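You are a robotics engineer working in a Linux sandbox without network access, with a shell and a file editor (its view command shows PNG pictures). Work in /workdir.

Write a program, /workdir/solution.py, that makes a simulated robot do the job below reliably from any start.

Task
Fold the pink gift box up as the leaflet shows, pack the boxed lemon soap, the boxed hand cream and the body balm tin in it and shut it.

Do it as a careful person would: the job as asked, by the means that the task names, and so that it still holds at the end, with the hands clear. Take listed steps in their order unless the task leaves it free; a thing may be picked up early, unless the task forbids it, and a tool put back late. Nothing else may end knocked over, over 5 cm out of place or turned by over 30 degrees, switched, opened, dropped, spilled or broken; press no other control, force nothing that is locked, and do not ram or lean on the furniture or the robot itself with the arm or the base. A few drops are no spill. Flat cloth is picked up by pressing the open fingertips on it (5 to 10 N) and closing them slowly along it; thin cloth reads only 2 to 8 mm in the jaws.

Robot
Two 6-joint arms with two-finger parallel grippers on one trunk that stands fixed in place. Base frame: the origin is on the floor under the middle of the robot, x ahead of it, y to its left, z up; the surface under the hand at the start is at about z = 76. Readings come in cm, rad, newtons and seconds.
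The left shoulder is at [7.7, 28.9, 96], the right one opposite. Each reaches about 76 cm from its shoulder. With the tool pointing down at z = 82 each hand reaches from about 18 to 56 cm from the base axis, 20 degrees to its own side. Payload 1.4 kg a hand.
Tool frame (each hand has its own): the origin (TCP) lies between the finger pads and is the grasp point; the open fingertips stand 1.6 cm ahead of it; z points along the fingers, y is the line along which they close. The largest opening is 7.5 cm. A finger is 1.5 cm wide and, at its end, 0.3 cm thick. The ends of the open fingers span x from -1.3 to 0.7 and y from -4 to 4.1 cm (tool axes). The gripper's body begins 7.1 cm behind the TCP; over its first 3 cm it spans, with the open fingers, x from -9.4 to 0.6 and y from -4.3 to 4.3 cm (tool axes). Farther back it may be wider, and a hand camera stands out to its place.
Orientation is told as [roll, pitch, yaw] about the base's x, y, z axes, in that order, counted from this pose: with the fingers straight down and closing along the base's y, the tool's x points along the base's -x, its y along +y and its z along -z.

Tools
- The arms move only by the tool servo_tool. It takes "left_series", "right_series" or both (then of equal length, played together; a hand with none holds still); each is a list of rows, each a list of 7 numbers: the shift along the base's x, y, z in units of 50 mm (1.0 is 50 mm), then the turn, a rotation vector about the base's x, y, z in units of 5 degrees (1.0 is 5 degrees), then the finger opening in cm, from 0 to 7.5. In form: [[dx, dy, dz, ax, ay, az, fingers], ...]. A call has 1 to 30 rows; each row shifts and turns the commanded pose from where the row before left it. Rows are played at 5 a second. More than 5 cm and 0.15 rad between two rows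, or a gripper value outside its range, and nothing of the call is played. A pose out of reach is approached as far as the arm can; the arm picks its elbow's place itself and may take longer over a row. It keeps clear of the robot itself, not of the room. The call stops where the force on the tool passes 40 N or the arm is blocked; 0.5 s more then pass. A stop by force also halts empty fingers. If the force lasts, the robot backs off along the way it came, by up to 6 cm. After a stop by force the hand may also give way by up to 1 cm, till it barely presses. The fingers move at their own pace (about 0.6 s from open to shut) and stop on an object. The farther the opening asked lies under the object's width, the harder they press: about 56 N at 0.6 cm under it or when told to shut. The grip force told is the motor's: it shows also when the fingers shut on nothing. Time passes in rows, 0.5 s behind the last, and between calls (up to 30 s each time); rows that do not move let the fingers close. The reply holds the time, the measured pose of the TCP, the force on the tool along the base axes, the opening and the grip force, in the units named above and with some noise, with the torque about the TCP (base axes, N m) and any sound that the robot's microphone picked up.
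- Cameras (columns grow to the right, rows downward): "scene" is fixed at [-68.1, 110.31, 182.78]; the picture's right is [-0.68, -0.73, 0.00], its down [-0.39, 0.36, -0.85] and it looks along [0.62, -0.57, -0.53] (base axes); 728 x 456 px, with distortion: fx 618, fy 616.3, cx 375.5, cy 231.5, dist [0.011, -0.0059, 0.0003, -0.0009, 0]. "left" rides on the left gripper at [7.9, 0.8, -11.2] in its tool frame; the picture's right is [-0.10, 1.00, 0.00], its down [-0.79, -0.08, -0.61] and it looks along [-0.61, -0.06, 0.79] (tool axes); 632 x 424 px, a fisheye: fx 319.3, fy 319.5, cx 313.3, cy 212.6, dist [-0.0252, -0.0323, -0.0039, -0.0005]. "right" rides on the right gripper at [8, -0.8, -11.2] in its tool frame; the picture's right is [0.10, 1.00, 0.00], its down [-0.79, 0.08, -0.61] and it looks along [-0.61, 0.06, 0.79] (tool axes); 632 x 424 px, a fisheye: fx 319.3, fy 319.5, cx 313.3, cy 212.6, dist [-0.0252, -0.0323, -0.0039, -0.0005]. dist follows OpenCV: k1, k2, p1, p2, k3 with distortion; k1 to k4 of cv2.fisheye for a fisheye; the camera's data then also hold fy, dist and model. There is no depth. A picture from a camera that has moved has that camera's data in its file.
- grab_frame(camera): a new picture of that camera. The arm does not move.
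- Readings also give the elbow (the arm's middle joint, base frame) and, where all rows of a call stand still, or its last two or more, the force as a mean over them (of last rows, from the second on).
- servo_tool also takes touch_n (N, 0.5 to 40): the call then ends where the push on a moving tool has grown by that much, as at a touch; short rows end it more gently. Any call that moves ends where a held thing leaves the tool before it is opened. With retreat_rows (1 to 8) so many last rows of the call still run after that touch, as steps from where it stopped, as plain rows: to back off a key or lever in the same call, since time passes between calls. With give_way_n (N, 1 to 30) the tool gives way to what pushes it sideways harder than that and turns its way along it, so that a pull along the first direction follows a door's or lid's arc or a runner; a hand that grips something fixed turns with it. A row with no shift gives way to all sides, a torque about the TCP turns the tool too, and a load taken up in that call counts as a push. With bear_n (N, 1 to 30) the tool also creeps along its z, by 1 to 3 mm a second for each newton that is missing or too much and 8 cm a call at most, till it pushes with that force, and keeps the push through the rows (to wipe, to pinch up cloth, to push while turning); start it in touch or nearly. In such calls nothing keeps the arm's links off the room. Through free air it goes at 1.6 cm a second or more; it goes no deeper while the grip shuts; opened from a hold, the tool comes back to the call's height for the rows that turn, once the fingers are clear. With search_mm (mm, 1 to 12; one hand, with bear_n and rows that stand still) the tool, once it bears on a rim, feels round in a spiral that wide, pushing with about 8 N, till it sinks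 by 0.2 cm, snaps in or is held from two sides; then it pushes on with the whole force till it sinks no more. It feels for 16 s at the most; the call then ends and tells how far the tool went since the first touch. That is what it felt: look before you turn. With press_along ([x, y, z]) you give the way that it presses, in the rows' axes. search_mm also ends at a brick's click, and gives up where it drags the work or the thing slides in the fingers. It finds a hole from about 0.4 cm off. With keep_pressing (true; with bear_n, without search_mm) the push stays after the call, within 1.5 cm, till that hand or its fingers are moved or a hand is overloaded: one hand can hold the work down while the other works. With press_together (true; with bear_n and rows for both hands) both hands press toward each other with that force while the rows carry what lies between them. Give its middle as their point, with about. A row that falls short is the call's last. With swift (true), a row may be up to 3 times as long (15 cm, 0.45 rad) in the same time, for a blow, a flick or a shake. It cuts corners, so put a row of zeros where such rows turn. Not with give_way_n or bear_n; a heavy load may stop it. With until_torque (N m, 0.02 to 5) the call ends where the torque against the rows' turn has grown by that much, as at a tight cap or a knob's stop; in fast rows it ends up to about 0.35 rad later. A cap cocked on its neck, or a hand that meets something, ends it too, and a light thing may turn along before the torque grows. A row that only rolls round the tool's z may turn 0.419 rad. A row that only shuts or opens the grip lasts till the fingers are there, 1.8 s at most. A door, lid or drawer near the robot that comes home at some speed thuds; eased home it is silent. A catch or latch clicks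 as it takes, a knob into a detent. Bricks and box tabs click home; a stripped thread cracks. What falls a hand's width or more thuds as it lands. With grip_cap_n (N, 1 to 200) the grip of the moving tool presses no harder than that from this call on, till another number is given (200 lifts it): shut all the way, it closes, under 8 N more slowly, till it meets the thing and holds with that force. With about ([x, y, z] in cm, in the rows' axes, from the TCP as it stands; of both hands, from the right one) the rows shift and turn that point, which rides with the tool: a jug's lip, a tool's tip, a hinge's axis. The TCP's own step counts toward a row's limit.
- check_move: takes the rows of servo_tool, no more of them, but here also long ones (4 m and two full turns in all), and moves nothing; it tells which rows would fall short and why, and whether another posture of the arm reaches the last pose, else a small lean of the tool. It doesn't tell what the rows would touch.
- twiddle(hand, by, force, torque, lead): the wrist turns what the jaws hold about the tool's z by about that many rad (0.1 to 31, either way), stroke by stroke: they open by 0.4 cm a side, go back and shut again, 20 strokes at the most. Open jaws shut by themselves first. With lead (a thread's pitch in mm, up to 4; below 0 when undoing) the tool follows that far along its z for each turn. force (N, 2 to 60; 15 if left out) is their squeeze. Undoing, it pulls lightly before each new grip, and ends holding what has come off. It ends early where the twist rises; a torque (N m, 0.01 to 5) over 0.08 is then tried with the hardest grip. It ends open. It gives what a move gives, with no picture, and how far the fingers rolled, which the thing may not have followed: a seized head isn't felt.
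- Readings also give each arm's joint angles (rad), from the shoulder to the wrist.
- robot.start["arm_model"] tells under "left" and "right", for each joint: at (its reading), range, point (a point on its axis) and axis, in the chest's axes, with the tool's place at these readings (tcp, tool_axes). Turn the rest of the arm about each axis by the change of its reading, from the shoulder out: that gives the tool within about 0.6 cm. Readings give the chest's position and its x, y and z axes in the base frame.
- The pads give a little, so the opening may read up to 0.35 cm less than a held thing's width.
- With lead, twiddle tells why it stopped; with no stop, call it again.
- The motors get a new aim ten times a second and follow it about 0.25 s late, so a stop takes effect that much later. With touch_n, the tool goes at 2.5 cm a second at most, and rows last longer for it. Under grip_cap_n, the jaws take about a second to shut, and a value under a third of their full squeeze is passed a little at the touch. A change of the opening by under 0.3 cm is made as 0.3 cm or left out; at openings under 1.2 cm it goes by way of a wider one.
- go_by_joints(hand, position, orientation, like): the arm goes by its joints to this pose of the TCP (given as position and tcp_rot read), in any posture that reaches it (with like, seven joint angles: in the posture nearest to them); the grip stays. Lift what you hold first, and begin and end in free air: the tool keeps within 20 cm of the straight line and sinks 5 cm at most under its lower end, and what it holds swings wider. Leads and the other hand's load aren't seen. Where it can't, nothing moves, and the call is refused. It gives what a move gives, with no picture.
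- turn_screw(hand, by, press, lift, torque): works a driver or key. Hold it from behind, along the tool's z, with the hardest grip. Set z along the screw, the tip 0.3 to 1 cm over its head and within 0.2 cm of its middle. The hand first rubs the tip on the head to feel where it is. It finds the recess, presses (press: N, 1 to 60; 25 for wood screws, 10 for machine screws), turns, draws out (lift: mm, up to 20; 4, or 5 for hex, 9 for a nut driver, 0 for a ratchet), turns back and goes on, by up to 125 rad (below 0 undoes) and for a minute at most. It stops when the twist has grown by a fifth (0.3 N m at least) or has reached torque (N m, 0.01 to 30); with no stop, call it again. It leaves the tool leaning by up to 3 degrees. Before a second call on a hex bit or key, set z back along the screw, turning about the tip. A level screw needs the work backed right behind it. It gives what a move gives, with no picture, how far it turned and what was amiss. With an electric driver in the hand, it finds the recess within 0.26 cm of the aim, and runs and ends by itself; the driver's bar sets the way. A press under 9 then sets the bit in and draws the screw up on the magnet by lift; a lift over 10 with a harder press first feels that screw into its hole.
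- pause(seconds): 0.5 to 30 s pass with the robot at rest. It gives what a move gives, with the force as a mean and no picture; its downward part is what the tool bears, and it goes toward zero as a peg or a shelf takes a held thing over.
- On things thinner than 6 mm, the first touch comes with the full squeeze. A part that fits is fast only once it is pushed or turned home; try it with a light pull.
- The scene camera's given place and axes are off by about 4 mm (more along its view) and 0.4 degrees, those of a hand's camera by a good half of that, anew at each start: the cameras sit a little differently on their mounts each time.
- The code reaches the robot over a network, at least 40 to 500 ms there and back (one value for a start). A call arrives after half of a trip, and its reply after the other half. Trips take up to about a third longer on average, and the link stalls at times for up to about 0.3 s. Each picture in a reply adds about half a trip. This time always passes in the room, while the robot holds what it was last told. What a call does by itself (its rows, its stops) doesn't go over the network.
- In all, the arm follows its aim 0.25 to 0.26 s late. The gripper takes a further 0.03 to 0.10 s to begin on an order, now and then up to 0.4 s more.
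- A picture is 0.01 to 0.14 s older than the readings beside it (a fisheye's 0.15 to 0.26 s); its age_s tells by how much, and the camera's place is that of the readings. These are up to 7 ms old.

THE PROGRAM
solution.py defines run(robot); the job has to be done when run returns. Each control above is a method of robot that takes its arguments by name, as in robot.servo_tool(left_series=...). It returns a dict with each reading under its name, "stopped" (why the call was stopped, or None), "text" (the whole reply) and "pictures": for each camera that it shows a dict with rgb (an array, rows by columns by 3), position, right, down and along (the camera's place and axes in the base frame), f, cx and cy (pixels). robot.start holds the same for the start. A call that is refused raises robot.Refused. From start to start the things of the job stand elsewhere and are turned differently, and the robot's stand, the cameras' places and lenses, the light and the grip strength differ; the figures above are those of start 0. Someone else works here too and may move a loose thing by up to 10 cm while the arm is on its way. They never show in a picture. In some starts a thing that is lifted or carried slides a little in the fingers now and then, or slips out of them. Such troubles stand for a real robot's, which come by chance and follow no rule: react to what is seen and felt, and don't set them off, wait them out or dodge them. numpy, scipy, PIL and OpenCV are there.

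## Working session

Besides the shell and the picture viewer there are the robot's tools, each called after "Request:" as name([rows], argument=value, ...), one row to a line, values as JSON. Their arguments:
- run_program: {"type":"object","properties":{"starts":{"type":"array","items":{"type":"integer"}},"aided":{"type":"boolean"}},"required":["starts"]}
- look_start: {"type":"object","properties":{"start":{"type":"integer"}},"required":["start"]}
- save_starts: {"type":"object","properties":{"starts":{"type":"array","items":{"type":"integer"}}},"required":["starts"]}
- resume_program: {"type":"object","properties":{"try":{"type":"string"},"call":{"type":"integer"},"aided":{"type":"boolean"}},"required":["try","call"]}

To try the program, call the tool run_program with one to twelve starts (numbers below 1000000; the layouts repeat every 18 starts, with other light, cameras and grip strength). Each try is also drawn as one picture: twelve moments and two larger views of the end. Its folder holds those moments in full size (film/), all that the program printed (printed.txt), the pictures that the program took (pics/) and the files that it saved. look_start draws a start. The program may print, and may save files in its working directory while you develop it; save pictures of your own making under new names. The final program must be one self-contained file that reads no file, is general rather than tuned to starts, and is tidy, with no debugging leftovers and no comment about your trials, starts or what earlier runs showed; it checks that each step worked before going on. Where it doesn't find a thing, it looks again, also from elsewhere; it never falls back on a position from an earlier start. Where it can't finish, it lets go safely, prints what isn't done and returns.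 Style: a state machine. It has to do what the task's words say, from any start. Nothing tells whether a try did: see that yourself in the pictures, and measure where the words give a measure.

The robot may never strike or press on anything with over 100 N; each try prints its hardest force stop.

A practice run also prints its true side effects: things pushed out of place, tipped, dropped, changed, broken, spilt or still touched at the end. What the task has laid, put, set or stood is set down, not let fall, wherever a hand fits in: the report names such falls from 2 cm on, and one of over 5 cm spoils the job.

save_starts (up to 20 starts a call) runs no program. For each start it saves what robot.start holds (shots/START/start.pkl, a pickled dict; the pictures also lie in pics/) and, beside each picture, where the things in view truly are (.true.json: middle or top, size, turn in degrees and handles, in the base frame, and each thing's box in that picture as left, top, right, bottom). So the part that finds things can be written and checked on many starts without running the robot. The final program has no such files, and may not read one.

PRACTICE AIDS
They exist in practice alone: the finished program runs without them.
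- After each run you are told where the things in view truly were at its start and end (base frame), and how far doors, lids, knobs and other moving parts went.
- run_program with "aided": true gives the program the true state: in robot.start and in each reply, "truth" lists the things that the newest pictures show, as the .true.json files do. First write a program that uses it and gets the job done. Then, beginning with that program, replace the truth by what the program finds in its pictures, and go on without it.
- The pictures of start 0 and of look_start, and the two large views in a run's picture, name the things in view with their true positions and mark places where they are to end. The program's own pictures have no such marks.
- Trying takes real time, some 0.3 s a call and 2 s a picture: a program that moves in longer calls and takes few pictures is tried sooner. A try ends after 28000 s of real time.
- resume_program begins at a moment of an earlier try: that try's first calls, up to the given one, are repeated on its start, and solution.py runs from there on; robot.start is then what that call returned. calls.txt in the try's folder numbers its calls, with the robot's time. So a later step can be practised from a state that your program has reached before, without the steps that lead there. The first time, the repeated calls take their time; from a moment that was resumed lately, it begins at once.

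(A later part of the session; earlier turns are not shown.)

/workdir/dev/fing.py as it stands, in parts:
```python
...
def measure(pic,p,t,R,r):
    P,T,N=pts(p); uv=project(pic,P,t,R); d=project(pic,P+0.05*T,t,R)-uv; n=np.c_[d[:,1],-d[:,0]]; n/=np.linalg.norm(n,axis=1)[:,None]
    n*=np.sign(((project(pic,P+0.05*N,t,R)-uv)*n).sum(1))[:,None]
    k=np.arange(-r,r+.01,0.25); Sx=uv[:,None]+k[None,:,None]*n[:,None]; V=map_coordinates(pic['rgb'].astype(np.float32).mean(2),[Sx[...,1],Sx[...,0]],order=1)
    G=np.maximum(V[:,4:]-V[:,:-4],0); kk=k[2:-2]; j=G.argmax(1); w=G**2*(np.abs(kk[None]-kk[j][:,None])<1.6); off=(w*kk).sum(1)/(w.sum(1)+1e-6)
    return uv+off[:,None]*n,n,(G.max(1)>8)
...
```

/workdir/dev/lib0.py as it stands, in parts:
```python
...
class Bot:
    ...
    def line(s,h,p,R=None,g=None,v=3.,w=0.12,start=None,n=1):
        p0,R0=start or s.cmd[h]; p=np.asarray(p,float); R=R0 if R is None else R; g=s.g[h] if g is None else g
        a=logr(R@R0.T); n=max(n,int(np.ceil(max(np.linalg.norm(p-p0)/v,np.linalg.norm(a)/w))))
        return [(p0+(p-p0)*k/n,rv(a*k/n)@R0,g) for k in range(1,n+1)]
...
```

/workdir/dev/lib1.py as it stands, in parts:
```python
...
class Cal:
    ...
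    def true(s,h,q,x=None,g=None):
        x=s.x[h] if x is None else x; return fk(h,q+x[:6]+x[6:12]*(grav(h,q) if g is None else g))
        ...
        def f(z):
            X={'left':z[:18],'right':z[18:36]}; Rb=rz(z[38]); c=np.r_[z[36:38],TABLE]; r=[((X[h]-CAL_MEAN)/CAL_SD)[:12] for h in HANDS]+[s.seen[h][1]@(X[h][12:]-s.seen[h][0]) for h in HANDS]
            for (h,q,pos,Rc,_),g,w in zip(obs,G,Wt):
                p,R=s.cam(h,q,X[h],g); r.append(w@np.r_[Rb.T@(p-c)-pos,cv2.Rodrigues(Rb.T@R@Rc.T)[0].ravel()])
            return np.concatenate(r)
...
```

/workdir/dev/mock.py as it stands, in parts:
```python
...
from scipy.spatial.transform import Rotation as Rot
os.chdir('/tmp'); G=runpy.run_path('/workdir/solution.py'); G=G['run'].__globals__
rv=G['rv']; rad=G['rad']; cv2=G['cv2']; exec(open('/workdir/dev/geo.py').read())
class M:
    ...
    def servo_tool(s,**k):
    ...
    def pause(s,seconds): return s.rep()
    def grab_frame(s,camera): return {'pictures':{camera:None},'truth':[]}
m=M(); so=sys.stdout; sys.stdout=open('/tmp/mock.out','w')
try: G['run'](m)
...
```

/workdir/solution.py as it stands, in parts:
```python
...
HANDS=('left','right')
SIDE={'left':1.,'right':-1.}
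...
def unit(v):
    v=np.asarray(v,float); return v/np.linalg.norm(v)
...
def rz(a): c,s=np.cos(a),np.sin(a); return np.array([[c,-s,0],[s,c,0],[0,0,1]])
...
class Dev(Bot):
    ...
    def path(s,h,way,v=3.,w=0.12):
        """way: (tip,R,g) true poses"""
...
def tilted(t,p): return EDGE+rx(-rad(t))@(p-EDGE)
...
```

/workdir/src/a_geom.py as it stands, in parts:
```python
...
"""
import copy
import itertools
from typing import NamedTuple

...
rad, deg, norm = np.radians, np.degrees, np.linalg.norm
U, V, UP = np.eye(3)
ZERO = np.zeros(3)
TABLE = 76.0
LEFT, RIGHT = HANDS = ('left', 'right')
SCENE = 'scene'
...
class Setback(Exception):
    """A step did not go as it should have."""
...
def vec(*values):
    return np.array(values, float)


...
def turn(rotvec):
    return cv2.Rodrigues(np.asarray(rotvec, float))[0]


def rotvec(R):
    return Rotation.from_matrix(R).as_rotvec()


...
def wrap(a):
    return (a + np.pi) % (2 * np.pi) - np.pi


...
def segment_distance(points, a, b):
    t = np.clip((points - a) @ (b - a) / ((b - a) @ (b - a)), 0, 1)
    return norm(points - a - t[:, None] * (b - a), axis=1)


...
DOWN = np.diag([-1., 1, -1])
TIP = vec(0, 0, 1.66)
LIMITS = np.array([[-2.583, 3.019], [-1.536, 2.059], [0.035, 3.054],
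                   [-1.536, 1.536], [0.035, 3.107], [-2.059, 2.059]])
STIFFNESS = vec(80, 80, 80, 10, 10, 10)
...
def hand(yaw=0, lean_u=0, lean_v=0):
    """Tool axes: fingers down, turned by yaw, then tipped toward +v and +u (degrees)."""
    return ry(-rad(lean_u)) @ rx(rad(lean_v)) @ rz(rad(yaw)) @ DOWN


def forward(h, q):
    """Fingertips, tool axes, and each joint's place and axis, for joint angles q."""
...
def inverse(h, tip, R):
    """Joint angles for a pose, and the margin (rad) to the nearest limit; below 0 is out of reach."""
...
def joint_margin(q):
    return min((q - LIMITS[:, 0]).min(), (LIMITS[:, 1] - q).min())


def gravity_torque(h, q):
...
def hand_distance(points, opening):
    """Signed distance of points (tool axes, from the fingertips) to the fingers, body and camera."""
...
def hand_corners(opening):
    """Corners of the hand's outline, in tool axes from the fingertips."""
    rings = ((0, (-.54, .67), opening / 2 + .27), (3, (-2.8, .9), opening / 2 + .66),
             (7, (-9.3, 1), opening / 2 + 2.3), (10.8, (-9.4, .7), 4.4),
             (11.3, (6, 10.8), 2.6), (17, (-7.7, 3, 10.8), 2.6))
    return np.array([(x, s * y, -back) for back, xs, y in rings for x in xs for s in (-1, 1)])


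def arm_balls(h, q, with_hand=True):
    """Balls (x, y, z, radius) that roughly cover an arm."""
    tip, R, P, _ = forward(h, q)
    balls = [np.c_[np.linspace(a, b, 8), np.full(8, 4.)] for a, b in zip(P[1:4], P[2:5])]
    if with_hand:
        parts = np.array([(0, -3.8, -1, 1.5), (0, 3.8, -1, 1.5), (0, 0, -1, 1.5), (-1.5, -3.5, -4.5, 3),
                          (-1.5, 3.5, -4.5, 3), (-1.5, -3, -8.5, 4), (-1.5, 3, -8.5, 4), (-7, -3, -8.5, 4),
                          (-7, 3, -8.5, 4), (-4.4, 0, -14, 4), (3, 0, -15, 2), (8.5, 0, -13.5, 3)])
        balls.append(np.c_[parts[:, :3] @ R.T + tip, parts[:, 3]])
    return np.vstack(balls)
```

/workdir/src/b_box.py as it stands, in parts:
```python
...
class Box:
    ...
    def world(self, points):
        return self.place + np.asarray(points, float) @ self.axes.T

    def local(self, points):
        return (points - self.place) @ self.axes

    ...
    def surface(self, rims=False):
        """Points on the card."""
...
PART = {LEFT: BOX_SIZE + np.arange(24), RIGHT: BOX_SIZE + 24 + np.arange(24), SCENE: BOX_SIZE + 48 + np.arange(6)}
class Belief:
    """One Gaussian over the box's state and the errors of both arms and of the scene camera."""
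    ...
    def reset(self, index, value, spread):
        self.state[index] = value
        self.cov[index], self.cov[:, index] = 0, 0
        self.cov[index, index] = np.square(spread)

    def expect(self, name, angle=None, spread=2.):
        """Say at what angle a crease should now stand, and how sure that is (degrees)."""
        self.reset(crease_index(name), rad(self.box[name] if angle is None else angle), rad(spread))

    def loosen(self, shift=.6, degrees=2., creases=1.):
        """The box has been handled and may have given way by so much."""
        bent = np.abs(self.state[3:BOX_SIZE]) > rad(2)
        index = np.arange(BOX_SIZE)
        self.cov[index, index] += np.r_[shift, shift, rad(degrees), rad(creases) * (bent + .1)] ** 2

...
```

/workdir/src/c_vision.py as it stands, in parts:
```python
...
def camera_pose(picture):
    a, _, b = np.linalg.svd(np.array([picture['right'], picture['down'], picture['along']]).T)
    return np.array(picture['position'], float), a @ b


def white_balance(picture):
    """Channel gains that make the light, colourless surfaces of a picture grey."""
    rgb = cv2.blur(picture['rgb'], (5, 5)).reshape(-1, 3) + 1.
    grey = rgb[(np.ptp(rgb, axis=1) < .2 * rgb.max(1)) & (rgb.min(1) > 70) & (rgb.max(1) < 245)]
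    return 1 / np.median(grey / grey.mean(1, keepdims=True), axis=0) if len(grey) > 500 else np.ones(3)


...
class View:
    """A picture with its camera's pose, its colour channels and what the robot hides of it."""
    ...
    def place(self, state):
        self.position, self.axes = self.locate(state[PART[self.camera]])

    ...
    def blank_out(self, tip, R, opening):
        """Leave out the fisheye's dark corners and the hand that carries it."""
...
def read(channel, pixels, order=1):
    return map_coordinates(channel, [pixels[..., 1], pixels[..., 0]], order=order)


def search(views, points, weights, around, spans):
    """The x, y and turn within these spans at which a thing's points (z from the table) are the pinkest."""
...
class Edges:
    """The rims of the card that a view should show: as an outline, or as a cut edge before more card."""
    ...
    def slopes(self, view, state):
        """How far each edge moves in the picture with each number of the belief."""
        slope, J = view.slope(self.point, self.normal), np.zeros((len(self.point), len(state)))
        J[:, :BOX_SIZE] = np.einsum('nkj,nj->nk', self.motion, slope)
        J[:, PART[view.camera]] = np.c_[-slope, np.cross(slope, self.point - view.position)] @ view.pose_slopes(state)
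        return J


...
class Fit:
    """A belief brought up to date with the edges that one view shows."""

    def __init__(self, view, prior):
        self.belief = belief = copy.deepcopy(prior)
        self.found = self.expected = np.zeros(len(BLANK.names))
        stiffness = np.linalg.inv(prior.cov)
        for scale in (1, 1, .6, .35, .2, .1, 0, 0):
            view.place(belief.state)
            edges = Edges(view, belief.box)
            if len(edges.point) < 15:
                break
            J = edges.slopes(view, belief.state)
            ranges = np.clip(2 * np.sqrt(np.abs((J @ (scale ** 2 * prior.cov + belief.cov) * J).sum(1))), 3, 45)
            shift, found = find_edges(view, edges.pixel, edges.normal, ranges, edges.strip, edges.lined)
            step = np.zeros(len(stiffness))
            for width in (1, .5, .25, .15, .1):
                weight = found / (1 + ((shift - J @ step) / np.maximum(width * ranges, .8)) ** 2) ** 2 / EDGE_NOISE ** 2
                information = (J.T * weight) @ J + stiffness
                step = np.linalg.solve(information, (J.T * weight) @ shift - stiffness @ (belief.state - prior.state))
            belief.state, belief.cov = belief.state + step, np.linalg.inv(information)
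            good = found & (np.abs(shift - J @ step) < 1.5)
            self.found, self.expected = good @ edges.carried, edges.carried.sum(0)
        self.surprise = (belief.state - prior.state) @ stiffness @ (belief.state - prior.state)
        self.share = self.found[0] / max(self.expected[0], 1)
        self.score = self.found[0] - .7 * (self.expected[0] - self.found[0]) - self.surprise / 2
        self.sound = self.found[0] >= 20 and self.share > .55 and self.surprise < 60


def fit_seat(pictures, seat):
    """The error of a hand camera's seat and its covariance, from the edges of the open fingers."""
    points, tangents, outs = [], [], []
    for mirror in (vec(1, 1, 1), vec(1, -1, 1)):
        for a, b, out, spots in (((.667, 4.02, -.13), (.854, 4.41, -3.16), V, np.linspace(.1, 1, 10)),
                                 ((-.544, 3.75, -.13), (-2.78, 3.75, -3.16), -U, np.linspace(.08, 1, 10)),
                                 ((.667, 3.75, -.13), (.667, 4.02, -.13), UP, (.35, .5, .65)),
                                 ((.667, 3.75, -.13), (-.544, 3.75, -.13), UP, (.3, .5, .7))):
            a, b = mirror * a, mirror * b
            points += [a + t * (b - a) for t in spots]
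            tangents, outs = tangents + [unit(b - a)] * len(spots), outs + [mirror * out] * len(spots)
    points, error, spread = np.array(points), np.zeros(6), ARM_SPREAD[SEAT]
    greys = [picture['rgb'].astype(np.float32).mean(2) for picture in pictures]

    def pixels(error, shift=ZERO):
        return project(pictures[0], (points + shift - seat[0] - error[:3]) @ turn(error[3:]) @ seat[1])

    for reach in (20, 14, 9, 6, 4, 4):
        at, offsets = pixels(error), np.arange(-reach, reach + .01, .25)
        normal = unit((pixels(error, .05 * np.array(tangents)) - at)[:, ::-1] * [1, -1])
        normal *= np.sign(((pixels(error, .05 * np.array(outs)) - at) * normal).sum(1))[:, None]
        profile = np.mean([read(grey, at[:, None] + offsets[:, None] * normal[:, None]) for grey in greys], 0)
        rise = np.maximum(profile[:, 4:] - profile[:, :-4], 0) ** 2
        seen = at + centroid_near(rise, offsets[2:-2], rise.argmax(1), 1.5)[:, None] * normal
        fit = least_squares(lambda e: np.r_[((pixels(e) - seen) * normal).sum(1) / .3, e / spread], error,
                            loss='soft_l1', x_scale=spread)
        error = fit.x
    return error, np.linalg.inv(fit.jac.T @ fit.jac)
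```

```bash
cd /workdir/src; ls ../runs/055*/pics | head -4; du -sh ../runs; df -h /workdir | tail -1; cat > d_robot.py <<'E'


# ---------------------------------------------------------------- the robot

OPEN, SHUT, FULL_GRIP = 7.5, 0., 200.
TRUNK = np.array([(x, y, z, 0) for x, z in ((16.4, 80), (16.4, 85), (13, 85), (9, 85)) for y in np.arange(-42, 43, 2.)])
JOINT_TRAVEL = vec(35, 35, 30, 22, 20, 8)
MOST_GIVE = rad([5, 7, 6, 13, 13, 13])


class Goal(NamedTuple):
    """A pose of the hand in the box's axes, the load that it is to exert there, and its opening."""
    at: np.ndarray
    R: np.ndarray
    force: np.ndarray = ZERO
    torque: np.ndarray = ZERO
    opening: float = None


class Arm:
    """One arm. Its joints are soft: the order leads the joints by the give that makes a force."""

    def __init__(self, bot, name):
        self.bot, self.name = bot, name
        start = bot.robot.start
        self.take(start)
        self.order, self.give, self.anchor = self.joints, np.zeros(6), self.joints
        self.opening, self.cap = OPEN, FULL_GRIP
        (tip, R, *_), (position, axes) = forward(name, self.joints), camera_pose(start['pictures'][name])
        self.seat = R.T @ (position - tip), R.T @ axes

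    def take(self, reply):
        R = Rotation.from_euler('xyz', reply[self.name + '_tcp_rot']).as_matrix() @ DOWN
        self.joints = inverse(self.name, reply[self.name + '_position'] + R @ TIP, R)[0]
        self.width, self.force = reply[self.name + '_grip_width'], np.array(reply[self.name + '_contact_force'])

    def error(self, q, give, errors=None):
        """How far the links stand from the motors' readings."""
        e = self.bot.belief.state[PART[self.name]] if errors is None else errors
        return e[OFFSET] + e[PLAY] + e[FLEX] * (gravity_torque(self.name, q) - STIFFNESS * give)

    def links(self):
        return self.joints + self.error(self.joints, self.order - self.joints)

    def aimed_links(self):
        return self.order - self.give + self.error(self.order - self.give, self.give)

    def order_for(self, links, give):
        order = links - self.error(links - self.error(links, give), give) + give
        if joint_margin(order) < .01:
            raise Setback(f'the {self.name} arm is at the end of a joint')
        return order

    def pose(self, pad=ZERO):
        """Where a spot of the hand is, and the hand's axes, in the box's axes."""
        box, (tip, R, *_) = self.bot.box, forward(self.name, self.links())
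        return box.local(tip + R @ pad), box.axes.T @ R

    def where(self, pad=ZERO):
        return self.pose(pad)[0]

    def solve(self, at, R, pad=ZERO, box=None):
        """Link angles and their margin for a pose in the box's axes."""
        box = box or self.bot.box
        return inverse(self.name, box.world(at - R @ pad), box.axes @ R)

    def way(self, goals, pad=ZERO, speed=1.5, spin=.1, give=None):
        """Rows of (order, give, opening) that take a spot of the hand straight from goal to goal."""
        box, rows = self.bot.box, []
        tip, R, *_ = forward(self.name, self.aimed_links())
        at, R, held, opening = box.local(tip + R @ pad), box.axes.T @ R, self.give, self.opening
        for goal in goals:
            _, _, places, axes = forward(self.name, self.solve(goal.at, goal.R, pad, box)[0])
            load = np.cross(axes, box.world(goal.at) - places) / 100 @ box.axes @ goal.force + axes @ box.axes @ goal.torque
            wanted = load / STIFFNESS if give is None else give
            swing, wide = rotvec(goal.R @ R.T), opening if goal.opening is None else goal.opening
            count = int(max(norm(goal.at - at) / speed, norm(swing) / spin + norm(wanted - held) / .04)) + 1
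            for t in np.arange(1, count + 1) / count:
                links, margin = self.solve(at + t * (goal.at - at), turn(t * swing) @ R, pad, box)
                if margin < 0:
                    raise Setback(f'a place is out of the {self.name} arm\'s reach')
                part = held + t * (wanted - held)
                rows.append((self.order_for(links, part), part, opening + t * (wide - opening)))
            at, R, held, opening = goal.at, goal.R, wanted, wide
        return rows

    def move(self, *goals, **manner):
        self.bot.play({self: self.way(goals, **manner)})

    def present_give(self):
        give = self.order - self.joints
        return give / max(1, np.abs(give / MOST_GIVE).max())

    def follow(self, *goals, pad=ZERO, speed=.7, tolerance=.2, repeats=3):
        """Go from goal to goal, each time making up for what the hand fell short by."""
        for i, goal in enumerate(goals + goals[-1:] * repeats):
            if i >= len(goals) and norm(self.where(pad) - goal.at) < tolerance:
                break
            self.move(goal, pad=pad, speed=speed, give=self.present_give())

    def grip(self, opening, cap=None, rows=4):
        """Work the fingers where they are; a cap on their force stays until it is changed."""
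        options = {} if cap in (None, self.cap) else {'grip_cap_n': cap}
        self.cap = cap or self.cap
        self.bot.play({self: [(self.order, self.give, opening)] * rows}, **options)

    def holds_card(self):
        return .1 < self.width < .6

    def rise(self, height, opening=None):
        at, R = self.pose()
        if at[2] < height:
            self.move(Goal(vec(*at[:2], height), R, opening=opening), speed=2.5)

    def fade(self, q):
        self.bot.belief.fade(self.name, min(.97, np.exp(-norm(q - self.anchor) / 1.2)))
        self.anchor = q

    def room(self, q, opening, balls):
        """The least gap between the arm and these balls, the table and its own shoulder."""
        tip, R, P, _ = forward(self.name, q)
        middles, radii, corners = balls[:, :3], balls[:, 3], hand_corners(opening) @ R.T + tip
        near = norm(middles - tip, axis=1) < 32
        return min((hand_distance((middles[near] - tip) @ R, opening) - radii[near]).min(initial=9),
                   (segment_distance(middles, P[2], P[3]) - radii).min() - 3.5,
                   (segment_distance(middles, P[3], P[4]) - radii).min() - 4,
                   corners[:, 2].min() - TABLE,
                   segment_distance(corners, P[0] - 12 * UP, P[1]).min() - 6,
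                   segment_distance(corners, P[1], P[2]).min() - 4)

    def route(self, start, end, opening, floor):
        """Postures from start to end between which the arm keeps clear of everything."""
        balls, chance = self.bot.obstacles(self), np.random.default_rng(0)
        ends = [(q, self.room(q, opening, balls)) for q in (start, end)]

        def free(a, b):
            for q in chance.permutation(np.linspace(a, b, int(np.abs(b - a) @ JOINT_TRAVEL / 2) + 2)):
                needed = min(2, *(gap - .3 + .1 * np.abs(q - at) @ JOINT_TRAVEL for at, gap in ends))
                if self.room(q, opening, balls) < needed or forward(self.name, q)[0][2] < TABLE + floor:
                    return False
            return True

        for attempt in range(2000):
            count = 0 if attempt == 0 else 1 + attempt % 2 * (attempt > 60)
            detour = [np.clip(start + t * (end - start) + chance.normal(0, min(.1 + attempt * .003, .6), 6),
                              LIMITS[:, 0] + .15, LIMITS[:, 1] - .15) for t in np.sort(chance.random(count))]
            postures = [start, *detour, end]
            if all(free(a, b) for a, b in zip(postures, postures[1:])):
                return postures
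        raise Setback(f'the {self.name} arm finds no free way')

    def fly_to(self, links, opening=None, floor=0.):
        """Go through free air to a posture, with the fingertips at least so far above the table."""
        opening, rest = self.opening if opening is None else opening, np.zeros(6)
        self.fade(links)
        postures = self.route(self.aimed_links(), links, max(opening, self.width), floor)
        rows = []
        for a, b in zip(postures, postures[1:]):
            count = int(max(np.abs(b - a) @ JOINT_TRAVEL / 4, np.abs(b - a).max() / .14)) + 1
            rows += [(self.order_for(q, rest), rest, opening) for q in np.linspace(a, b, count + 1)[1:]]
        self.bot.play({self: rows})

    def fly(self, at, R, pad=ZERO, opening=None, floor=0.):
        links, margin = self.solve(at, R, pad)
        if margin < .01:
            raise Setback(f'a place is out of the {self.name} arm\'s reach')
        self.fly_to(links, opening, floor)

    def camera_at(self, q, give, errors):
        tip, R, *_ = forward(self.name, q + self.error(q, give, errors))
        return tip + R @ (self.seat[0] + errors[SEAT][:3]), R @ turn(errors[SEAT][3:]) @ self.seat[1]


class Bot:
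    """Both arms, the cameras and what is believed about the box and the things around it."""

    def __init__(self, robot):
        self.robot, self.belief, self.heard = robot, Belief(), ''
        self.left, self.right = self.arms = Arm(self, LEFT), Arm(self, RIGHT)
        self.gains = {camera: white_balance(picture) for camera, picture in robot.start['pictures'].items()}
        self.things = {}

    @property
    def box(self):
        return self.belief.box

    def other(self, arm):
        return self.right if arm is self.left else self.left

    def obstacles(self, arm):
        card, other = self.box.surface(rims=True), self.other(arm)
        card = card[card[:, 2] > TABLE + .6]
        return np.vstack([np.c_[card, np.full(len(card), .15)], TRUNK, *self.things.values(),
                          arm_balls(other.name, other.links(), other.opening)])

    def play(self, ways, **options):
        """Play each arm's rows, those of two arms stretched to the same length."""
        length = max(map(len, ways.values()))
        orders, series, rows = {arm: arm.order for arm in ways}, {arm: [] for arm in ways}, {arm: [] for arm in ways}
        for i in range(1, length + 1):
            targets = {arm: way[-(-i * len(way) // length) - 1] for arm, way in ways.items()}
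            steps = [tool_step(arm.name, orders[arm], target[0]) for arm, target in targets.items()]
            count = int(max(max(norm(shift) / 4.5, norm(swing) / .135) for shift, swing in steps)) + 1
            for arm, (target, give, opening) in targets.items():
                for order in np.linspace(orders[arm], target, count + 1)[1:]:
                    shift, swing = tool_step(arm.name, orders[arm], order)
                    series[arm].append([*map(float, shift / 5), *map(float, deg(swing) / 5), float(opening)])
                    rows[arm].append((order, give, opening))
                    orders[arm] = order
        for i in range(0, max(map(len, series.values())), 30):
            reply = self.robot.servo_tool(**{arm.name + '_series': s[i:i + 30] for arm, s in series.items()}, **options)
            for arm in ways:
                arm.order, arm.give, arm.opening = rows[arm][i:i + 30][-1]
            self.take(reply)

    def take(self, reply):
        for arm in self.arms:
            arm.take(reply)
        self.heard += ' '.join(line for line in reply['text'].splitlines() if line.startswith('heard'))
        short = [arm for arm in self.arms if reply['stopped'] or f'{arm.name} hand out of reach' in reply['text']]
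        for arm in short:
            arm.order, arm.give = arm.joints, np.zeros(6)
        if short:
            raise Setback(reply['stopped'] or f'the {short[0].name} arm fell short')

    def wait(self, seconds):
        self.take(self.robot.pause(seconds=seconds))

    def view(self, camera, picture=None):
        picture = picture or self.robot.grab_frame(camera=camera)['pictures'][camera]
        position, axes = camera_pose(picture)
        if camera == SCENE:
            balls = np.vstack([arm_balls(arm.name, arm.links(), arm.opening) for arm in self.arms])
            return View(camera, picture, self.gains[camera], lambda e: (position + e[:3], turn(e[3:]) @ axes),
                        self.belief.state, balls)
        arm = self.left if camera == LEFT else self.right
        other, R = self.other(arm), axes @ arm.seat[1].T
        q = inverse(camera, position - R @ arm.seat[0], R)[0]
        arm.fade(q)
        view = View(camera, picture, self.gains[camera], functools.partial(arm.camera_at, q, arm.order - q),
                    self.belief.state, arm_balls(other.name, other.links(), other.opening))
        view.blank_out(*forward(camera, q + arm.error(q, arm.order - q))[:2], arm.width)
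        return view

    def look(self, camera, *guesses, view=None):
        """Update the belief from a picture, trying it also with each guess at crease angles."""
        view = view or self.view(camera)
        fits = []
        for guess in ({}, *guesses):
            prior = copy.deepcopy(self.belief)
            for name, angle in guess.items():
                prior.expect(name, angle, 8)
            fits.append(Fit(view, prior))
        fit = max(fits, key=lambda f: f.score)
        if fit.sound:
            self.belief = fit.belief
        view.place(self.belief.state)
        return fit


def tool_step(h, a, b):
    """The shift of the tool centre point and the turn of the hand between two postures."""
    (tip_a, R_a, *_), (tip_b, R_b, *_) = forward(h, a), forward(h, b)
    return tip_b - tip_a - (R_b - R_a) @ TIP, rotvec(R_b @ R_a.T)
E
python3 - <<'E'
p='/workdir/src/a_geom.py'; s=open(p).read()
s=s.replace("import copy\n","import copy\nimport functools\n")
i=s.index("def arm_balls")
s=s[:i]+'''def arm_balls(h, q, opening):
    """Balls (x, y, z, radius) that roughly cover an arm and its hand."""
    tip, R, P, _ = forward(h, q)
    links = [np.c_[np.linspace(a, b, 8), np.full(8, 4.)] for a, b in zip(P[1:4], P[2:5])]
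    fingers = [(x, s * (opening / 2 + y), z, r) for s in (-1, 1)
               for x, y, z, r in ((0, 0, -.7, 1), (-.8, 0, -2.7, 1.9), (-1.3, .3, -5, 2.6), (-4.5, .3, -6, 2.6))]
    parts = np.array(fingers + [(x, y, -9, 3.3) for x in (-1.8, -6.8) for y in (-2.2, 2.2)]
                     + [(-4.4, 0, -14, 4), (3, 0, -15, 2), (8.5, 0, -13.5, 3)])
    return np.vstack(links + [np.c_[parts[:, :3] @ R.T + tip, parts[:, 3]]])
'''
open(p,'w').write(s)
E
```

```text
609_right.json
609_right.png
612_left.json
612_left.png
503M	../runs
/dev/vda        252G  2.1G   80G   3% /
```

```bash
cd /workdir/src; python3 - <<'E'
p='/workdir/src/c_vision.py'; s=open(p).read()
s=s.replace('''    def __init__(self, view, prior):
        self.belief = belief = copy.deepcopy(prior)
''','''    def __init__(self, view, prior, pose=None):
        self.belief = belief = copy.deepcopy(prior)
        if pose is not None:
            belief.state[:3] = pose
''')
open(p,'w').write(s)
p='/workdir/src/d_robot.py'; s=open(p).read()
i=s.index("    def look(self"); j=s.index("def tool_step")
s=s[:i]+'''    def look(self, view, *guesses):
        """Update the belief from a view, trying it also with each guess at crease angles."""
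        priors = [copy.deepcopy(self.belief) for _ in range(1 + len(guesses))]
        for prior, guess in zip(priors[1:], guesses):
            for name, angle in guess.items():
                prior.expect(name, angle, 8)
        fit = max((Fit(view, prior) for prior in priors), key=lambda f: f.score)
        if fit.share < .75:
            view.place(self.belief.state)
            pose = self.seek([view], self.belief.state[:3], (12, 12, rad(24)))
            for prior in priors:
                prior.reset(np.arange(3), pose, (2, 2, .1))
            moved = max((Fit(view, prior) for prior in priors), key=lambda f: f.score)
            fit = moved if moved.score > fit.score + 25 else fit
        if fit.sound:
            self.belief = fit.belief
        view.place(self.belief.state)
        return fit

    def seek(self, views, around, spans):
        points = self.box.local(self.box.surface())
        return search(views, points, np.ones(len(points)), around, spans)[0]


'''+s[j:]
open(p,'w').write(s)
p='/workdir/src/c_vision.py'; s=open(p).read()
s=s.replace('''    def __init__(self, view, prior, pose=None):
        self.belief = belief = copy.deepcopy(prior)
        if pose is not None:
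            belief.state[:3] = pose
''','''    def __init__(self, view, prior):
        self.belief = belief = copy.deepcopy(prior)
''')
open(p,'w').write(s)
p='/workdir/src/b_box.py'; s=open(p).read()
s=s.replace('''    def expect(self''','''    def measure(self, index, value, cov):
        gain = self.cov[:, index] @ np.linalg.inv(self.cov[np.ix_(index, index)] + cov)
        self.state, self.cov = self.state + gain @ (value - self.state[index]), self.cov - gain @ self.cov[index]

    def expect(self''')
open(p,'w').write(s)
E
cat > /tmp/t.py <<'E'
import pickle,time,sys,json,glob
exec(''.join(open(f'/workdir/src/{k}.py').read() for k in ('a_geom','b_box','c_vision','d_robot')))
np.set_printoptions(precision=2,suppress=True,linewidth=200)
class R: pass
for s in range(18):
    r=R(); r.start=pickle.load(open(f'/workdir/shots/{s}/start.pkl','rb')); bot=Bot(r); t0=time.time()
    tb=[t for f in glob.glob(f'/workdir/shots/{s}/pics/*.true.json') for t in json.load(open(f))['things'] if t['name']=='pink gift box'][0]; tb=np.r_[tb['centre'][:2],wrap(rad(tb['yaw']-180))]
    views=[bot.view(c,r.start['pictures'][c]) for c in (SCENE,LEFT,RIGHT)]
    pose=bot.seek(views,vec(35,0,0),(14,22,rad(45))); bot.belief.state[:3]=pose; o=[(pose-tb)*[1,1,57]]
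    for v in views:
        f=bot.look(v); o+=['%s %d/%d s%.0f %d'%(v.camera[0],f.found[0],f.expected[0],f.surprise,f.sound)]
    print(s,*o,(bot.belief.state[:3]-tb)*[1,1,57],deg(bot.belief.state[PART[LEFT][:6]]).round(1),deg(bot.belief.state[PART[RIGHT][:6]]).round(1),'%.1fs'%(time.time()-t0))
E
python3 /tmp/t.py
```

```text
0 [-0.7   0.3  -0.99] s 157/201 s0 1 l 230/257 s2 1 r 173/176 s1 1 [ 0.65 -0.42 -0.57] [ 0.8 -0.9 -0.5 -1.6 -0.8 -2.2] [-0.7 -0.4 -0.2 -1.3  0.6  2.4] 1.3s
1 [-0.4  -0.1   1.99] s 67/210 s0 0 l 139/172 s0 1 r 126/133 s1 1 [-0.69 -0.24  1.38] [ 0.7 -0.3 -0.2  1.3  1.  -1.5] [ 0.8 -0.4 -0.4  0.1  2.2 -1.6] 1.6s
2 [-1.8   0.2   2.98] s 206/208 s3 1 l 185/194 s1 1 r 163/173 s2 1 [-0.21 -0.2  -0.01] [ 1.1 -0.1 -0.5 -0.6  0.8  0.9] [-0.8 -1.4  0.8 -2.1 -0.5  0.6] 1.3s
3 [ 0.1  -0.2   1.99] s 98/174 s0 1 l 179/188 s1 1 r 175/179 s0 1 [-0.39  0.07  0.01] [-0.4  0.  -0.5  1.2 -0.2 -1. ] [-0.4 -0.2 -0.2  1.1 -0.7 -0.7] 1.6s
4 [-0.9   0.    1.99] s 221/249 s1 1 l 193/209 s3 1 r 167/172 s2 1 [-0.41  0.35 -0.43] [-2.1 -0.2 -0.   2.  -2.   3. ] [-0.5 -0.3 -0.4  1.2 -1.7  2.9] 1.3s
5 [ 0.3  -0.7   0.99] s 233/246 s2 1 l 209/223 s2 1 r 194/196 s2 1 [-0.16  0.14  0.59] [-0.9  1.  -0.6  1.6 -0.2 -1. ] [ 0.6 -1.5  0.2  0.1  0.2 -3.4] 1.3s
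6 [ 0.7 -0.2 -0. ] s 135/191 s1 1 l 221/238 s1 1 r 198/206 s1 1 [-0.18  0.    0.12] [ 0.  -1.2 -0.   0.3 -0.8 -0.1] [-0.7  0.3  0.7  0.6 -1.6 -0.8] 1.7s
7 [-0.6 -0.5 -0. ] s 114/137 s1 1 l 142/152 s1 1 r 214/238 s2 1 [0.11 0.3  0.62] [-0.6  0.2 -1.6  0.7 -0.7  0.9] [ 1.3 -1.   0.4 -1.   1.6  1.5] 1.4s
8 [-0.9   0.6  -2.98] s 165/177 s2 1 l 226/252 s1 1 r 186/191 s1 1 [-0.07 -0.12 -0.01] [ 0.5 -0.1 -0.8 -0.1  0.4  1.9] [ 0.3 -0.3 -0.5  1.6  1.8 -1.1] 1.4s
9 [-0.3   3.5  -1.99] s 115/215 s1 0 l 130/137 s2 1 r 150/174 s1 1 [-0.61  0.3  -2.95] [-1.2 -0.7 -0.7  0.7 -1.4  0.8] [-0.1  0.7  0.8  1.5  2.5  0.6] 1.7s
10 [ 1.4   1.   -0.99] s 142/204 s0 1 l 218/253 s2 1 r 182/189 s3 1 [-0.29  0.47  0.12] [ 0.2 -0.5 -0.6  1.7  1.3 -0.6] [-1.6  1.1 -0.8  2.6 -1.3 -0.6] 1.8s
11 [ 0.8   0.5  -1.99] s 120/234 s2 0 l 198/225 s1 1 r 183/202 s0 1 [-0.4   0.15 -1.19] [-0.4 -0.6 -0.3  0.6 -0.8 -0.3] [-0.1  0.   0.   0.8 -0.2 -0.3] 1.6s
12 [ 0.2  -0.6   0.99] s 203/229 s1 1 l 207/256 s2 1 r 162/167 s1 1 [-0.25  0.05 -0.38] [ 0.7  0.3 -0.9  1.5  1.  -2.8] [ 0.2 -1.2  0.2 -0.1 -0.5 -0.7] 1.3s
13 [-0.8  -0.3  -2.98] s 101/216 s0 0 l 136/149 s1 1 r 153/155 s1 1 [ 0.02 -0.31 -0.06] [-0.1 -1.1 -0.7  1.3 -1.1 -1.2] [-0.1 -1.1 -0.4  0.9  1.3 -0.8] 1.6s
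14 [ 0.    0.6  -1.99] s 247/249 s0 1 l 203/231 s1 1 r 197/199 s2 1 [ 0.22  0.45 -0.63] [-1.3  0.2 -1.   1.2 -0.3 -0.5] [ 0.  -1.   0.4 -1.3 -1.6 -2.4] 1.3s
15 [-1.4 -0.5 -0. ] s 202/248 s0 1 l 167/184 s6 1 r 215/225 s3 1 [0.17 0.24 0.21] [ 1.6 -2.6  0.2 -0.6  2.7  1.3] [-1.   0.  -0.4  0.7 -0.5  4.2] 1.3s
16 [-0.8   0.9   0.99] s 179/233 s0 1 l 98/104 s1 1 r 171/176 s1 1 [-0.29 -0.04  0.24] [-0.4 -1.   0.1 -0.5  1.1 -1.1] [ 0.   0.2 -0.7  1.4  1.6 -0.3] 1.2s
17 [ 0.6  -0.3  -0.99] s 247/250 s1 1 l 200/216 s1 1 r 220/222 s3 1 [-0.58 -0.01 -0.25] [ 1.2 -0.7  0.1  0.8  0.7 -1.5] [ 0.1  0.8 -0.7  1.9  0.  -3.7] 1.3s
```

```bash
cd /workdir/dev; cat > shim.py <<'E'


# ================================================================ DEV SHIM
import pickle, base64, sys, time
np.set_printoptions(precision=2, suppress=True, linewidth=200)
NM = lambda n: {'lid flap': 'flap'}.get(n, n).replace('right', 'near').replace('left', 'far').replace('lid wing', 'wing')
AB = lambda n: ''.join({'near': 'N', 'far': 'F'}.get(w, w[0]) for w in n.split())
class Tap:
    def __init__(s, r, n=0, T=None):
        s._r = r; s.n = n; s.start = r.start; s.T = T or {}; s.Refused = r.Refused; s.log = []; s.t = 0; s.note(r.start); s.fresh = set()
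    def note(s, r):
        s.t = r.get('time', s.t); s.fresh = set()
        for t in r.get('truth') or []:
            k = NM(t['name'][14:]) if t['name'].startswith('pink') else t['name']; s.T[k] = t; s.fresh.add(k)
        for l in r.get('text', '').split('\n'):
            if any(k in l for k in ('heard', 'out of reach', 'leant', 'stopped in', 'left the', 'slip')) and s.n: print('  TEXT', s.n, l[:150])
    def __getattr__(s, k):
        def call(**kw):
            s.n += 1; r = getattr(s._r, k)(**kw)
            if k != 'check_move': s.note(r)
            return r
        return call
def true_pose(tap):
    t = tap.T.get('')
    if t is None: return None
    p = np.r_[t['centre'][:2], wrap(rad(t['yaw'] - 180))]
    p[:2] -= (rz(p[2]) @ tilted(t['tilt'], ZERO))[:2]
    return p
def angles(tap):
    return ' '.join(f"{AB(n)}{tap.T[n]['now']:.0f}" + '?' * (n not in tap.fresh) for n in BLANK.names[1:] if n in tap.T and abs(tap.T[n]['now']) >= 1)
def errors(bot):
    tap = bot.robot; p = true_pose(tap)
    if p is None: return str((bot.belief.state[:3] * [1, 1, 57.3]).round(1)) + ' ' + ' '.join(f'{AB(n)}{bot.box[n]:.0f}' for n in BLANK.names[1:] if abs(bot.box[n]) > 2)
    return 'e' + str(((bot.belief.state[:3] - p) * [1, 1, 57.3]).round(1)) + '?' * ('' not in tap.fresh) + ' ' + ' '.join(f"{AB(n)}{bot.box[n]:.0f}/{tap.T[n]['now']:.0f}" for n in BLANK.names[1:] if n in tap.fresh and abs(bot.box[n] - tap.T[n]['now']) > 3)
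def tell(arm, tag, pad=ZERO):
    bot = arm.bot; at, R = arm.pose(pad); p = true_pose(bot.robot)
    print(' ', tag, arm.name[0], at.round(1), 'F', (bot.box.axes.T @ arm.force).round().astype(int), 'g%.1f' % arm.width, angles(bot.robot), '' if p is None else (p * [1, 1, 57.3]).round(1))
def plain(o):
    if isinstance(o, Belief): return ('B', o.__dict__)
    return o
def dump(job):
    bot = job.bot; skip = ('robot', 'bot', 'belief', 'left', 'right', 'arms', 'states')
    f = lambda o: {k: v for k, v in o.__dict__.items() if k not in skip}
    return pickle.dumps(dict(job=f(job), bot=f(bot), belief=f(bot.belief), arms=[f(a) for a in bot.arms], n=bot.robot.n, T=bot.robot.T))
def undump(data, robot):
    d = pickle.loads(data); job = Job.__new__(Job); bot = job.bot = Bot.__new__(Bot); bot.belief = Belief()
    bot.left, bot.right = bot.arms = Arm.__new__(Arm), Arm.__new__(Arm); bot.robot = robot and Tap(robot, d['n'], d['T'])
    for o, v in zip((job, bot, bot.belief, *bot.arms), (d['job'], d['bot'], d['belief'], *d['arms'])): o.__dict__.update(v)
    for a in bot.arms: a.bot = bot
    return job
JOB = [None]
def mark(name):
    tap = JOB[0].bot.robot; open(f'm{tap.n}.pkl', 'wb').write(dump(JOB[0])); p = true_pose(tap)
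    print(f'## {name} @{tap.n} t{tap.t:.0f}', angles(tap), '' if p is None else (p * [1, 1, 57.3]).round(1))
_look, _view = Bot.look, Bot.view
def view(self, camera, picture=None):
    before = dump(JOB[0]); v = _view(self, camera, picture); v.before, v.call = before, 0 if picture else self.robot.n; return v
def look(self, view, *guesses, **kw):
    before = dump(JOB[0]); fit = _look(self, view, *guesses, **kw)
    self.robot.log.append(dict(call=view.call, camera=view.camera, state=before, guesses=guesses, fresh=self.robot.fresh, pic={k: v for k, v in view.picture.items() if k != 'rgb'}))
    print(f'  look@{view.call} {view.camera[0]} {fit.found[0]:.0f}/{fit.expected[0]:.0f} s{fit.surprise:.0f}' + ' BAD' * (not fit.sound), errors(self)); return fit
Bot.look, Bot.view = look, view
BLOB = None
def run(robot):
    job = JOB[0] = undump(base64.b64decode(BLOB), robot) if BLOB else Job(Tap(robot)); t0 = time.time()
    try: main(job)
    finally:
        pickle.dump(job.bot.robot.log, open('looks.pkl', 'wb')); open('end.pkl', 'wb').write(dump(job)); print('END calls', job.bot.robot.n, 'sim %.0f real %.0f' % (job.bot.robot.t, time.time() - t0))
E
cat > x1.py <<'E'
class Job:
    def __init__(s,robot): s.bot=Bot(robot)
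def fly_w(arm,tip,R,opening=None):
    q,m=inverse(arm.name,np.array(tip,float),R); assert m>.05,(tip,m); arm.fly_to(q,opening)
def main(job):
    bot=job.bot; L,Rr=bot.arms; P=bot.robot.start['pictures']
    bot.things['leaflet']=np.array([(33+.35*z,y,76+z,1) for y in range(18,60,2) for z in range(0,27,2)])
    views=[bot.view(c,P[c]) for c in (SCENE,LEFT,RIGHT)]
    bot.belief.state[:3]=bot.seek(views,vec(35,0,0),(14,22,rad(45)))
    for v in views: bot.look(v)
    cy=bot.box.place[1]
    fly_w(Rr,(32,-36,97),hand(0)); fly_w(L,(27,24,98),rz(rad(35))@hand(0,15,0)); bot.look(bot.view(LEFT))
    for arm in bot.arms:
        s=SIDE[arm.name]; pics=[]
        for x,y,z,yaw,lu,lv in ((38,2,93,0,20,0),(33,4,87,-80,0,-10),(31,2,84,20,-5,-25),(33,4,88,-100,10,-35)):
            fly_w(arm,(x,min(cy,6)-4+s*(y+2),z),hand(s*yaw,lu,s*lv)); v=bot.view(arm.name); bot.look(v); pics.append(v.picture)
        e,C=fit_seat(pics,arm.seat); bot.belief.measure(PART[arm.name][SEAT],e,C); x=bot.belief.state[PART[arm.name]]
        print('cal',arm.name[0],deg(x[:12]).round(1),e[:3],deg(e[3:]))
        fly_w(arm,(24,21,96) if arm is L else (32,-36,97),hand(0))
    bot.look(bot.view(SCENE)); mark('survey')
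    goal=vec(33,-9,0); arm=Rr
    for N,mu in ((6,.45),(10,.5),(10,.4)):
        box=bot.box; R=box.axes.T@hand(0,5,0); R=hand(0,5,0); p=vec(0,-5,.27); step=goal-box.state[:3]; k=min(1,6/norm(step[:2]),rad(15)/abs(step[2])); step*=k
        arm.fly(p+6*UP,R,opening=7.); bot.look(bot.view(RIGHT)); arm.follow(Goal(p+UP,R),speed=2,repeats=1); arm.move(Goal(p,R,-N*UP),speed=.5); tell(arm,'down')
        box=bot.box; new=Box(box.state+np.r_[step,np.zeros(14)]); p1=box.local(new.world(p)); R1=rz(step[2])@R; f=unit(p1-p)*N*mu-N*UP
        arm.move(Goal(p,R,f),Goal(p1,R1,f),speed=1,spin=.04); tell(arm,'dragged'); print('  wanted',(new.state[:3]*[1,1,57.3]).round(1),p1.round(1))
        arm.move(Goal(arm.where(),R1),Goal(p1+6*UP,R1),speed=2); bot.belief.state[:3]=new.state[:3]; bot.belief.loosen(2,6); bot.look(bot.view(RIGHT))
    fly_w(Rr,(32,-36,97),hand(0)); fly_w(L,(30,0,92),hand(-90))
    if bot.box.place[1]<1e9:
        for name,R,z,g in (('pinch',hand(-90,-2),.3,7.5),('side',hand(-90,10,-30),.3,7.5),('side2',hand(-90,0,-30),3,7.5),('over',hand(-90,15,-20),3,0),('over0',hand(-90,0,-20),3,0),('o45',hand(-45,0,-20),3,0),('o0',hand(0,0,-20),3,0),('o-135',hand(-135,0,0),3,0)):
            o=[]
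            for x in np.arange(27,15,-1.):
                q,m=inverse(LEFT,vec(x,-5,76+z),R); sh,sw=tool_step(LEFT,L.order,q)
                t=bot.robot.check_move(left_series=[[*map(float,sh/5),*map(float,deg(sw)/5),g]])['text']
                if 'body' in t or m<0.02: o=(x,round(m,2),t[:60] if name=='pinch' else ''); break
            print(name,o)
E
cat > build.sh <<'E'
#!/bin/bash
# build.sh [run call] files... : solution = src + shim + files
cd /workdir/dev; B=""
if [[ $1 =~ ^[0-9]+$ ]]; then d=$(ls -d ../runs/$(printf %03d $1)_*); B="BLOB = b'$(base64 -w0 $d/m$2.pkl)'"; shift; shift; fi
cat ../src/*.py shim.py "$@" > ../solution.py; echo "$B" >> ../solution.py; python3 -m py_compile ../solution.py && echo built
E
chmod +x build.sh; cat > mock2.py <<'E'
"""kinematic dry run with rendered-free looks: perfect arm, the belief is taken as true"""
import sys,runpy,pickle,os,numpy as np,json,glob
from scipy.spatial.transform import Rotation as Rot
os.makedirs('/tmp/mock',exist_ok=True); os.chdir('/tmp/mock'); G=runpy.run_path('/workdir/solution.py')['run'].__globals__
globals().update({k:v for k,v in G.items() if not k.startswith('__')})
class M:
    class Refused(Exception): pass
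    def __init__(s,n):
        s.start=st=pickle.load(open(f'/workdir/shots/{n}/start.pkl','rb')); s.n=0; s.rows=0
        s.c={h:(np.array(st[h+'_position']),Rot.from_euler('xyz',st[h+'_tcp_rot']).as_matrix()@DOWN) for h in HANDS}; s.g={h:7.5 for h in HANDS}
        if G['BLOB']:
            j=undump(base64.b64decode(G['BLOB']),None)
            for a in j.bot.arms: p,R,*_=forward(a.name,a.order); s.c[a.name]=p-R@TIP,R; s.g[a.name]=a.opening
        s.c0={h:(np.array(st[h+'_position']),Rot.from_euler('xyz',st[h+'_tcp_rot']).as_matrix()@DOWN) for h in HANDS}
    def rep(s):
        r={'stopped':None,'text':'','time':s.rows*.2+s.n*.7,'pictures':{}}
        for h,(p,R) in s.c.items():
            r[h+'_position']=list(p); r[h+'_tcp_rot']=list(Rot.from_matrix(R@DOWN).as_euler('xyz')); r[h+'_contact_force']=np.zeros(3); r[h+'_grip_width']=max(s.g[h],.2)
        return r
    def servo_tool(s,**k):
        s.n+=1; s.rows+=max(len(k.get(h+'_series',[])) for h in HANDS)
        for h in HANDS:
            assert len(k.get(h+'_series',[]))<=30
            for row in k.get(h+'_series',[]):
                row=np.array(row); assert norm(row[:3])<=1 and norm(row[3:6])*5<=8.59 and 0<=row[6]<=7.5,row
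                p,R=s.c[h]; s.c[h]=(p+5*row[:3],turn(rad(5*row[3:6]))@R); s.g[h]=row[6]
        return s.rep()
    def check_move(s,**k): return {'text':'ok'}
    def pause(s,seconds): s.rows+=seconds*5; return s.rep()
    def grab_frame(s,camera):
        pic=dict(s.start['pictures'][camera]); pic['mock']=True
        if camera!=SCENE:
            (p0,R0),(p,R)=s.c0[camera],s.c[camera]; T=R@R0.T; pic['position']=p+T@(pic['position']-p0)
            for k in ('right','down','along'): pic[k]=T@pic[k]
        return {'pictures':{camera:pic}}
real=G['_look']
def fake(self,view,*g,**kw):
    if not view.picture.get('mock'): return real(self,view,*g,**kw)
    f=Fit.__new__(Fit); b=self.belief; e=Edges(view,b.box); f.found=f.expected=e.carried.sum(0); f.sound=len(e.point)>=20; f.surprise=0; f.share=1
    if f.sound: J=e.slopes(view,b.state); b.cov=np.linalg.inv(np.linalg.inv(b.cov)+J.T@J/EDGE_NOISE**2)
    return f
G['_look']=fake; G['fit_seat']=lambda p,s:(np.zeros(6),np.eye(6)*1e-6)
if os.path.exists('/workdir/dev/mock_extra.py'): exec(open('/workdir/dev/mock_extra.py').read())
for n in map(int,sys.argv[1:]):
    so=sys.stdout; sys.stdout=open(f'/tmp/mock/out{n}','w'); e='ok'
    try: G['run'](M(n))
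    except Exception as x:
        import traceback; tb=traceback.extract_tb(x.__traceback__); e=repr(x)+' '+' > '.join(f'{t.name}:{t.lineno}' for t in tb[2:])
    sys.stdout.close(); sys.stdout=so; print(n,e,os.popen(f"grep -E '!!|END|not done|Setback' /tmp/mock/out{n} | cut -c1-150 | head -8").read().strip())
E
./build.sh x1.py && python3 mock2.py 0 1 2 9 10 16 && head -30 /tmp/mock/out0
```

```text
built
0 AssertionError(((38, np.float64(-10.717162962354099), 93), np.float64(-0.06210851206116104))) main:973 > fly_w:961 END calls 3 sim 6 real 1
1 ok END calls 141 sim 89 real 3
2 ok END calls 141 sim 95 real 2
9 ok END calls 141 sim 92 real 3
10 ok END calls 141 sim 94 real 3
16 AssertionError(((38, np.float64(-14.938785308039293), 93), np.float64(-0.384778999564049))) main:973 > fly_w:961 END calls 3 sim 6 real 1
  look@0 s 157/201 s0 [ 43.9 -10.7 -29.7] 
  look@0 l 230/257 s2 [ 44.2 -10.7 -29.7] 
  look@0 r 173/176 s1 [ 44.3 -10.7 -29.6] 
  look@3 l 113/113 s0 [ 44.3 -10.7 -29.6] 
END calls 3 sim 6 real 1/workdir/solution.py:980: RuntimeWarning: divide by zero encountered in scalar divide
  box=bot.box; R=box.axes.T@hand(0,5,0); R=hand(0,5,0); p=vec(0,-5,.27); step=goal-box.state[:3]; k=min(1,6/norm(step[:2]),rad(15)/abs(step[2])); step*=k
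```

```bash
cd /workdir/dev; sed -i 's/(38,2,93,0,20,0)/(36,4,92,0,22,0)/; s/min(cy,6)-4+s\*(y+2)/np.clip(cy-4,-8,2)+s*(y+2)/; s/rad(15)\/abs(step\[2\])/rad(15)\/abs(step[2]+1e-6)/' x1.py; ./build.sh x1.py && python3 mock2.py $(seq 0 17) | cut -c1-150
```

```text
built
0 ok END calls 141 sim 91 real 2
1 ok END calls 141 sim 91 real 3
2 ok END calls 141 sim 94 real 2
3 ok END calls 141 sim 91 real 3
4 ok END calls 141 sim 90 real 2
5 ok END calls 141 sim 89 real 2
6 ok END calls 141 sim 90 real 3
7 ok END calls 141 sim 95 real 2
8 ok END calls 141 sim 90 real 2
9 ok END calls 141 sim 92 real 3
10 ok END calls 141 sim 93 real 3
11 ok END calls 141 sim 88 real 3
12 ok END calls 141 sim 91 real 2
13 ok END calls 141 sim 93 real 3
14 ok END calls 141 sim 89 real 2
15 ok END calls 141 sim 93 real 2
16 ok END calls 141 sim 90 real 2
17 ok END calls 141 sim 88 real 2
/workdir/solution.py:980: RuntimeWarning: divide by zero encountered in scalar divide
  box=bot.box; R=box.axes.T@hand(0,5,0); R=hand(0,5,0); p=vec(0,-5,.27); step=goal-box.state[:3]; k=min(1,6/norm(step[:2]),rad(15)/abs(step[2]+1e-6)); step*=k
```

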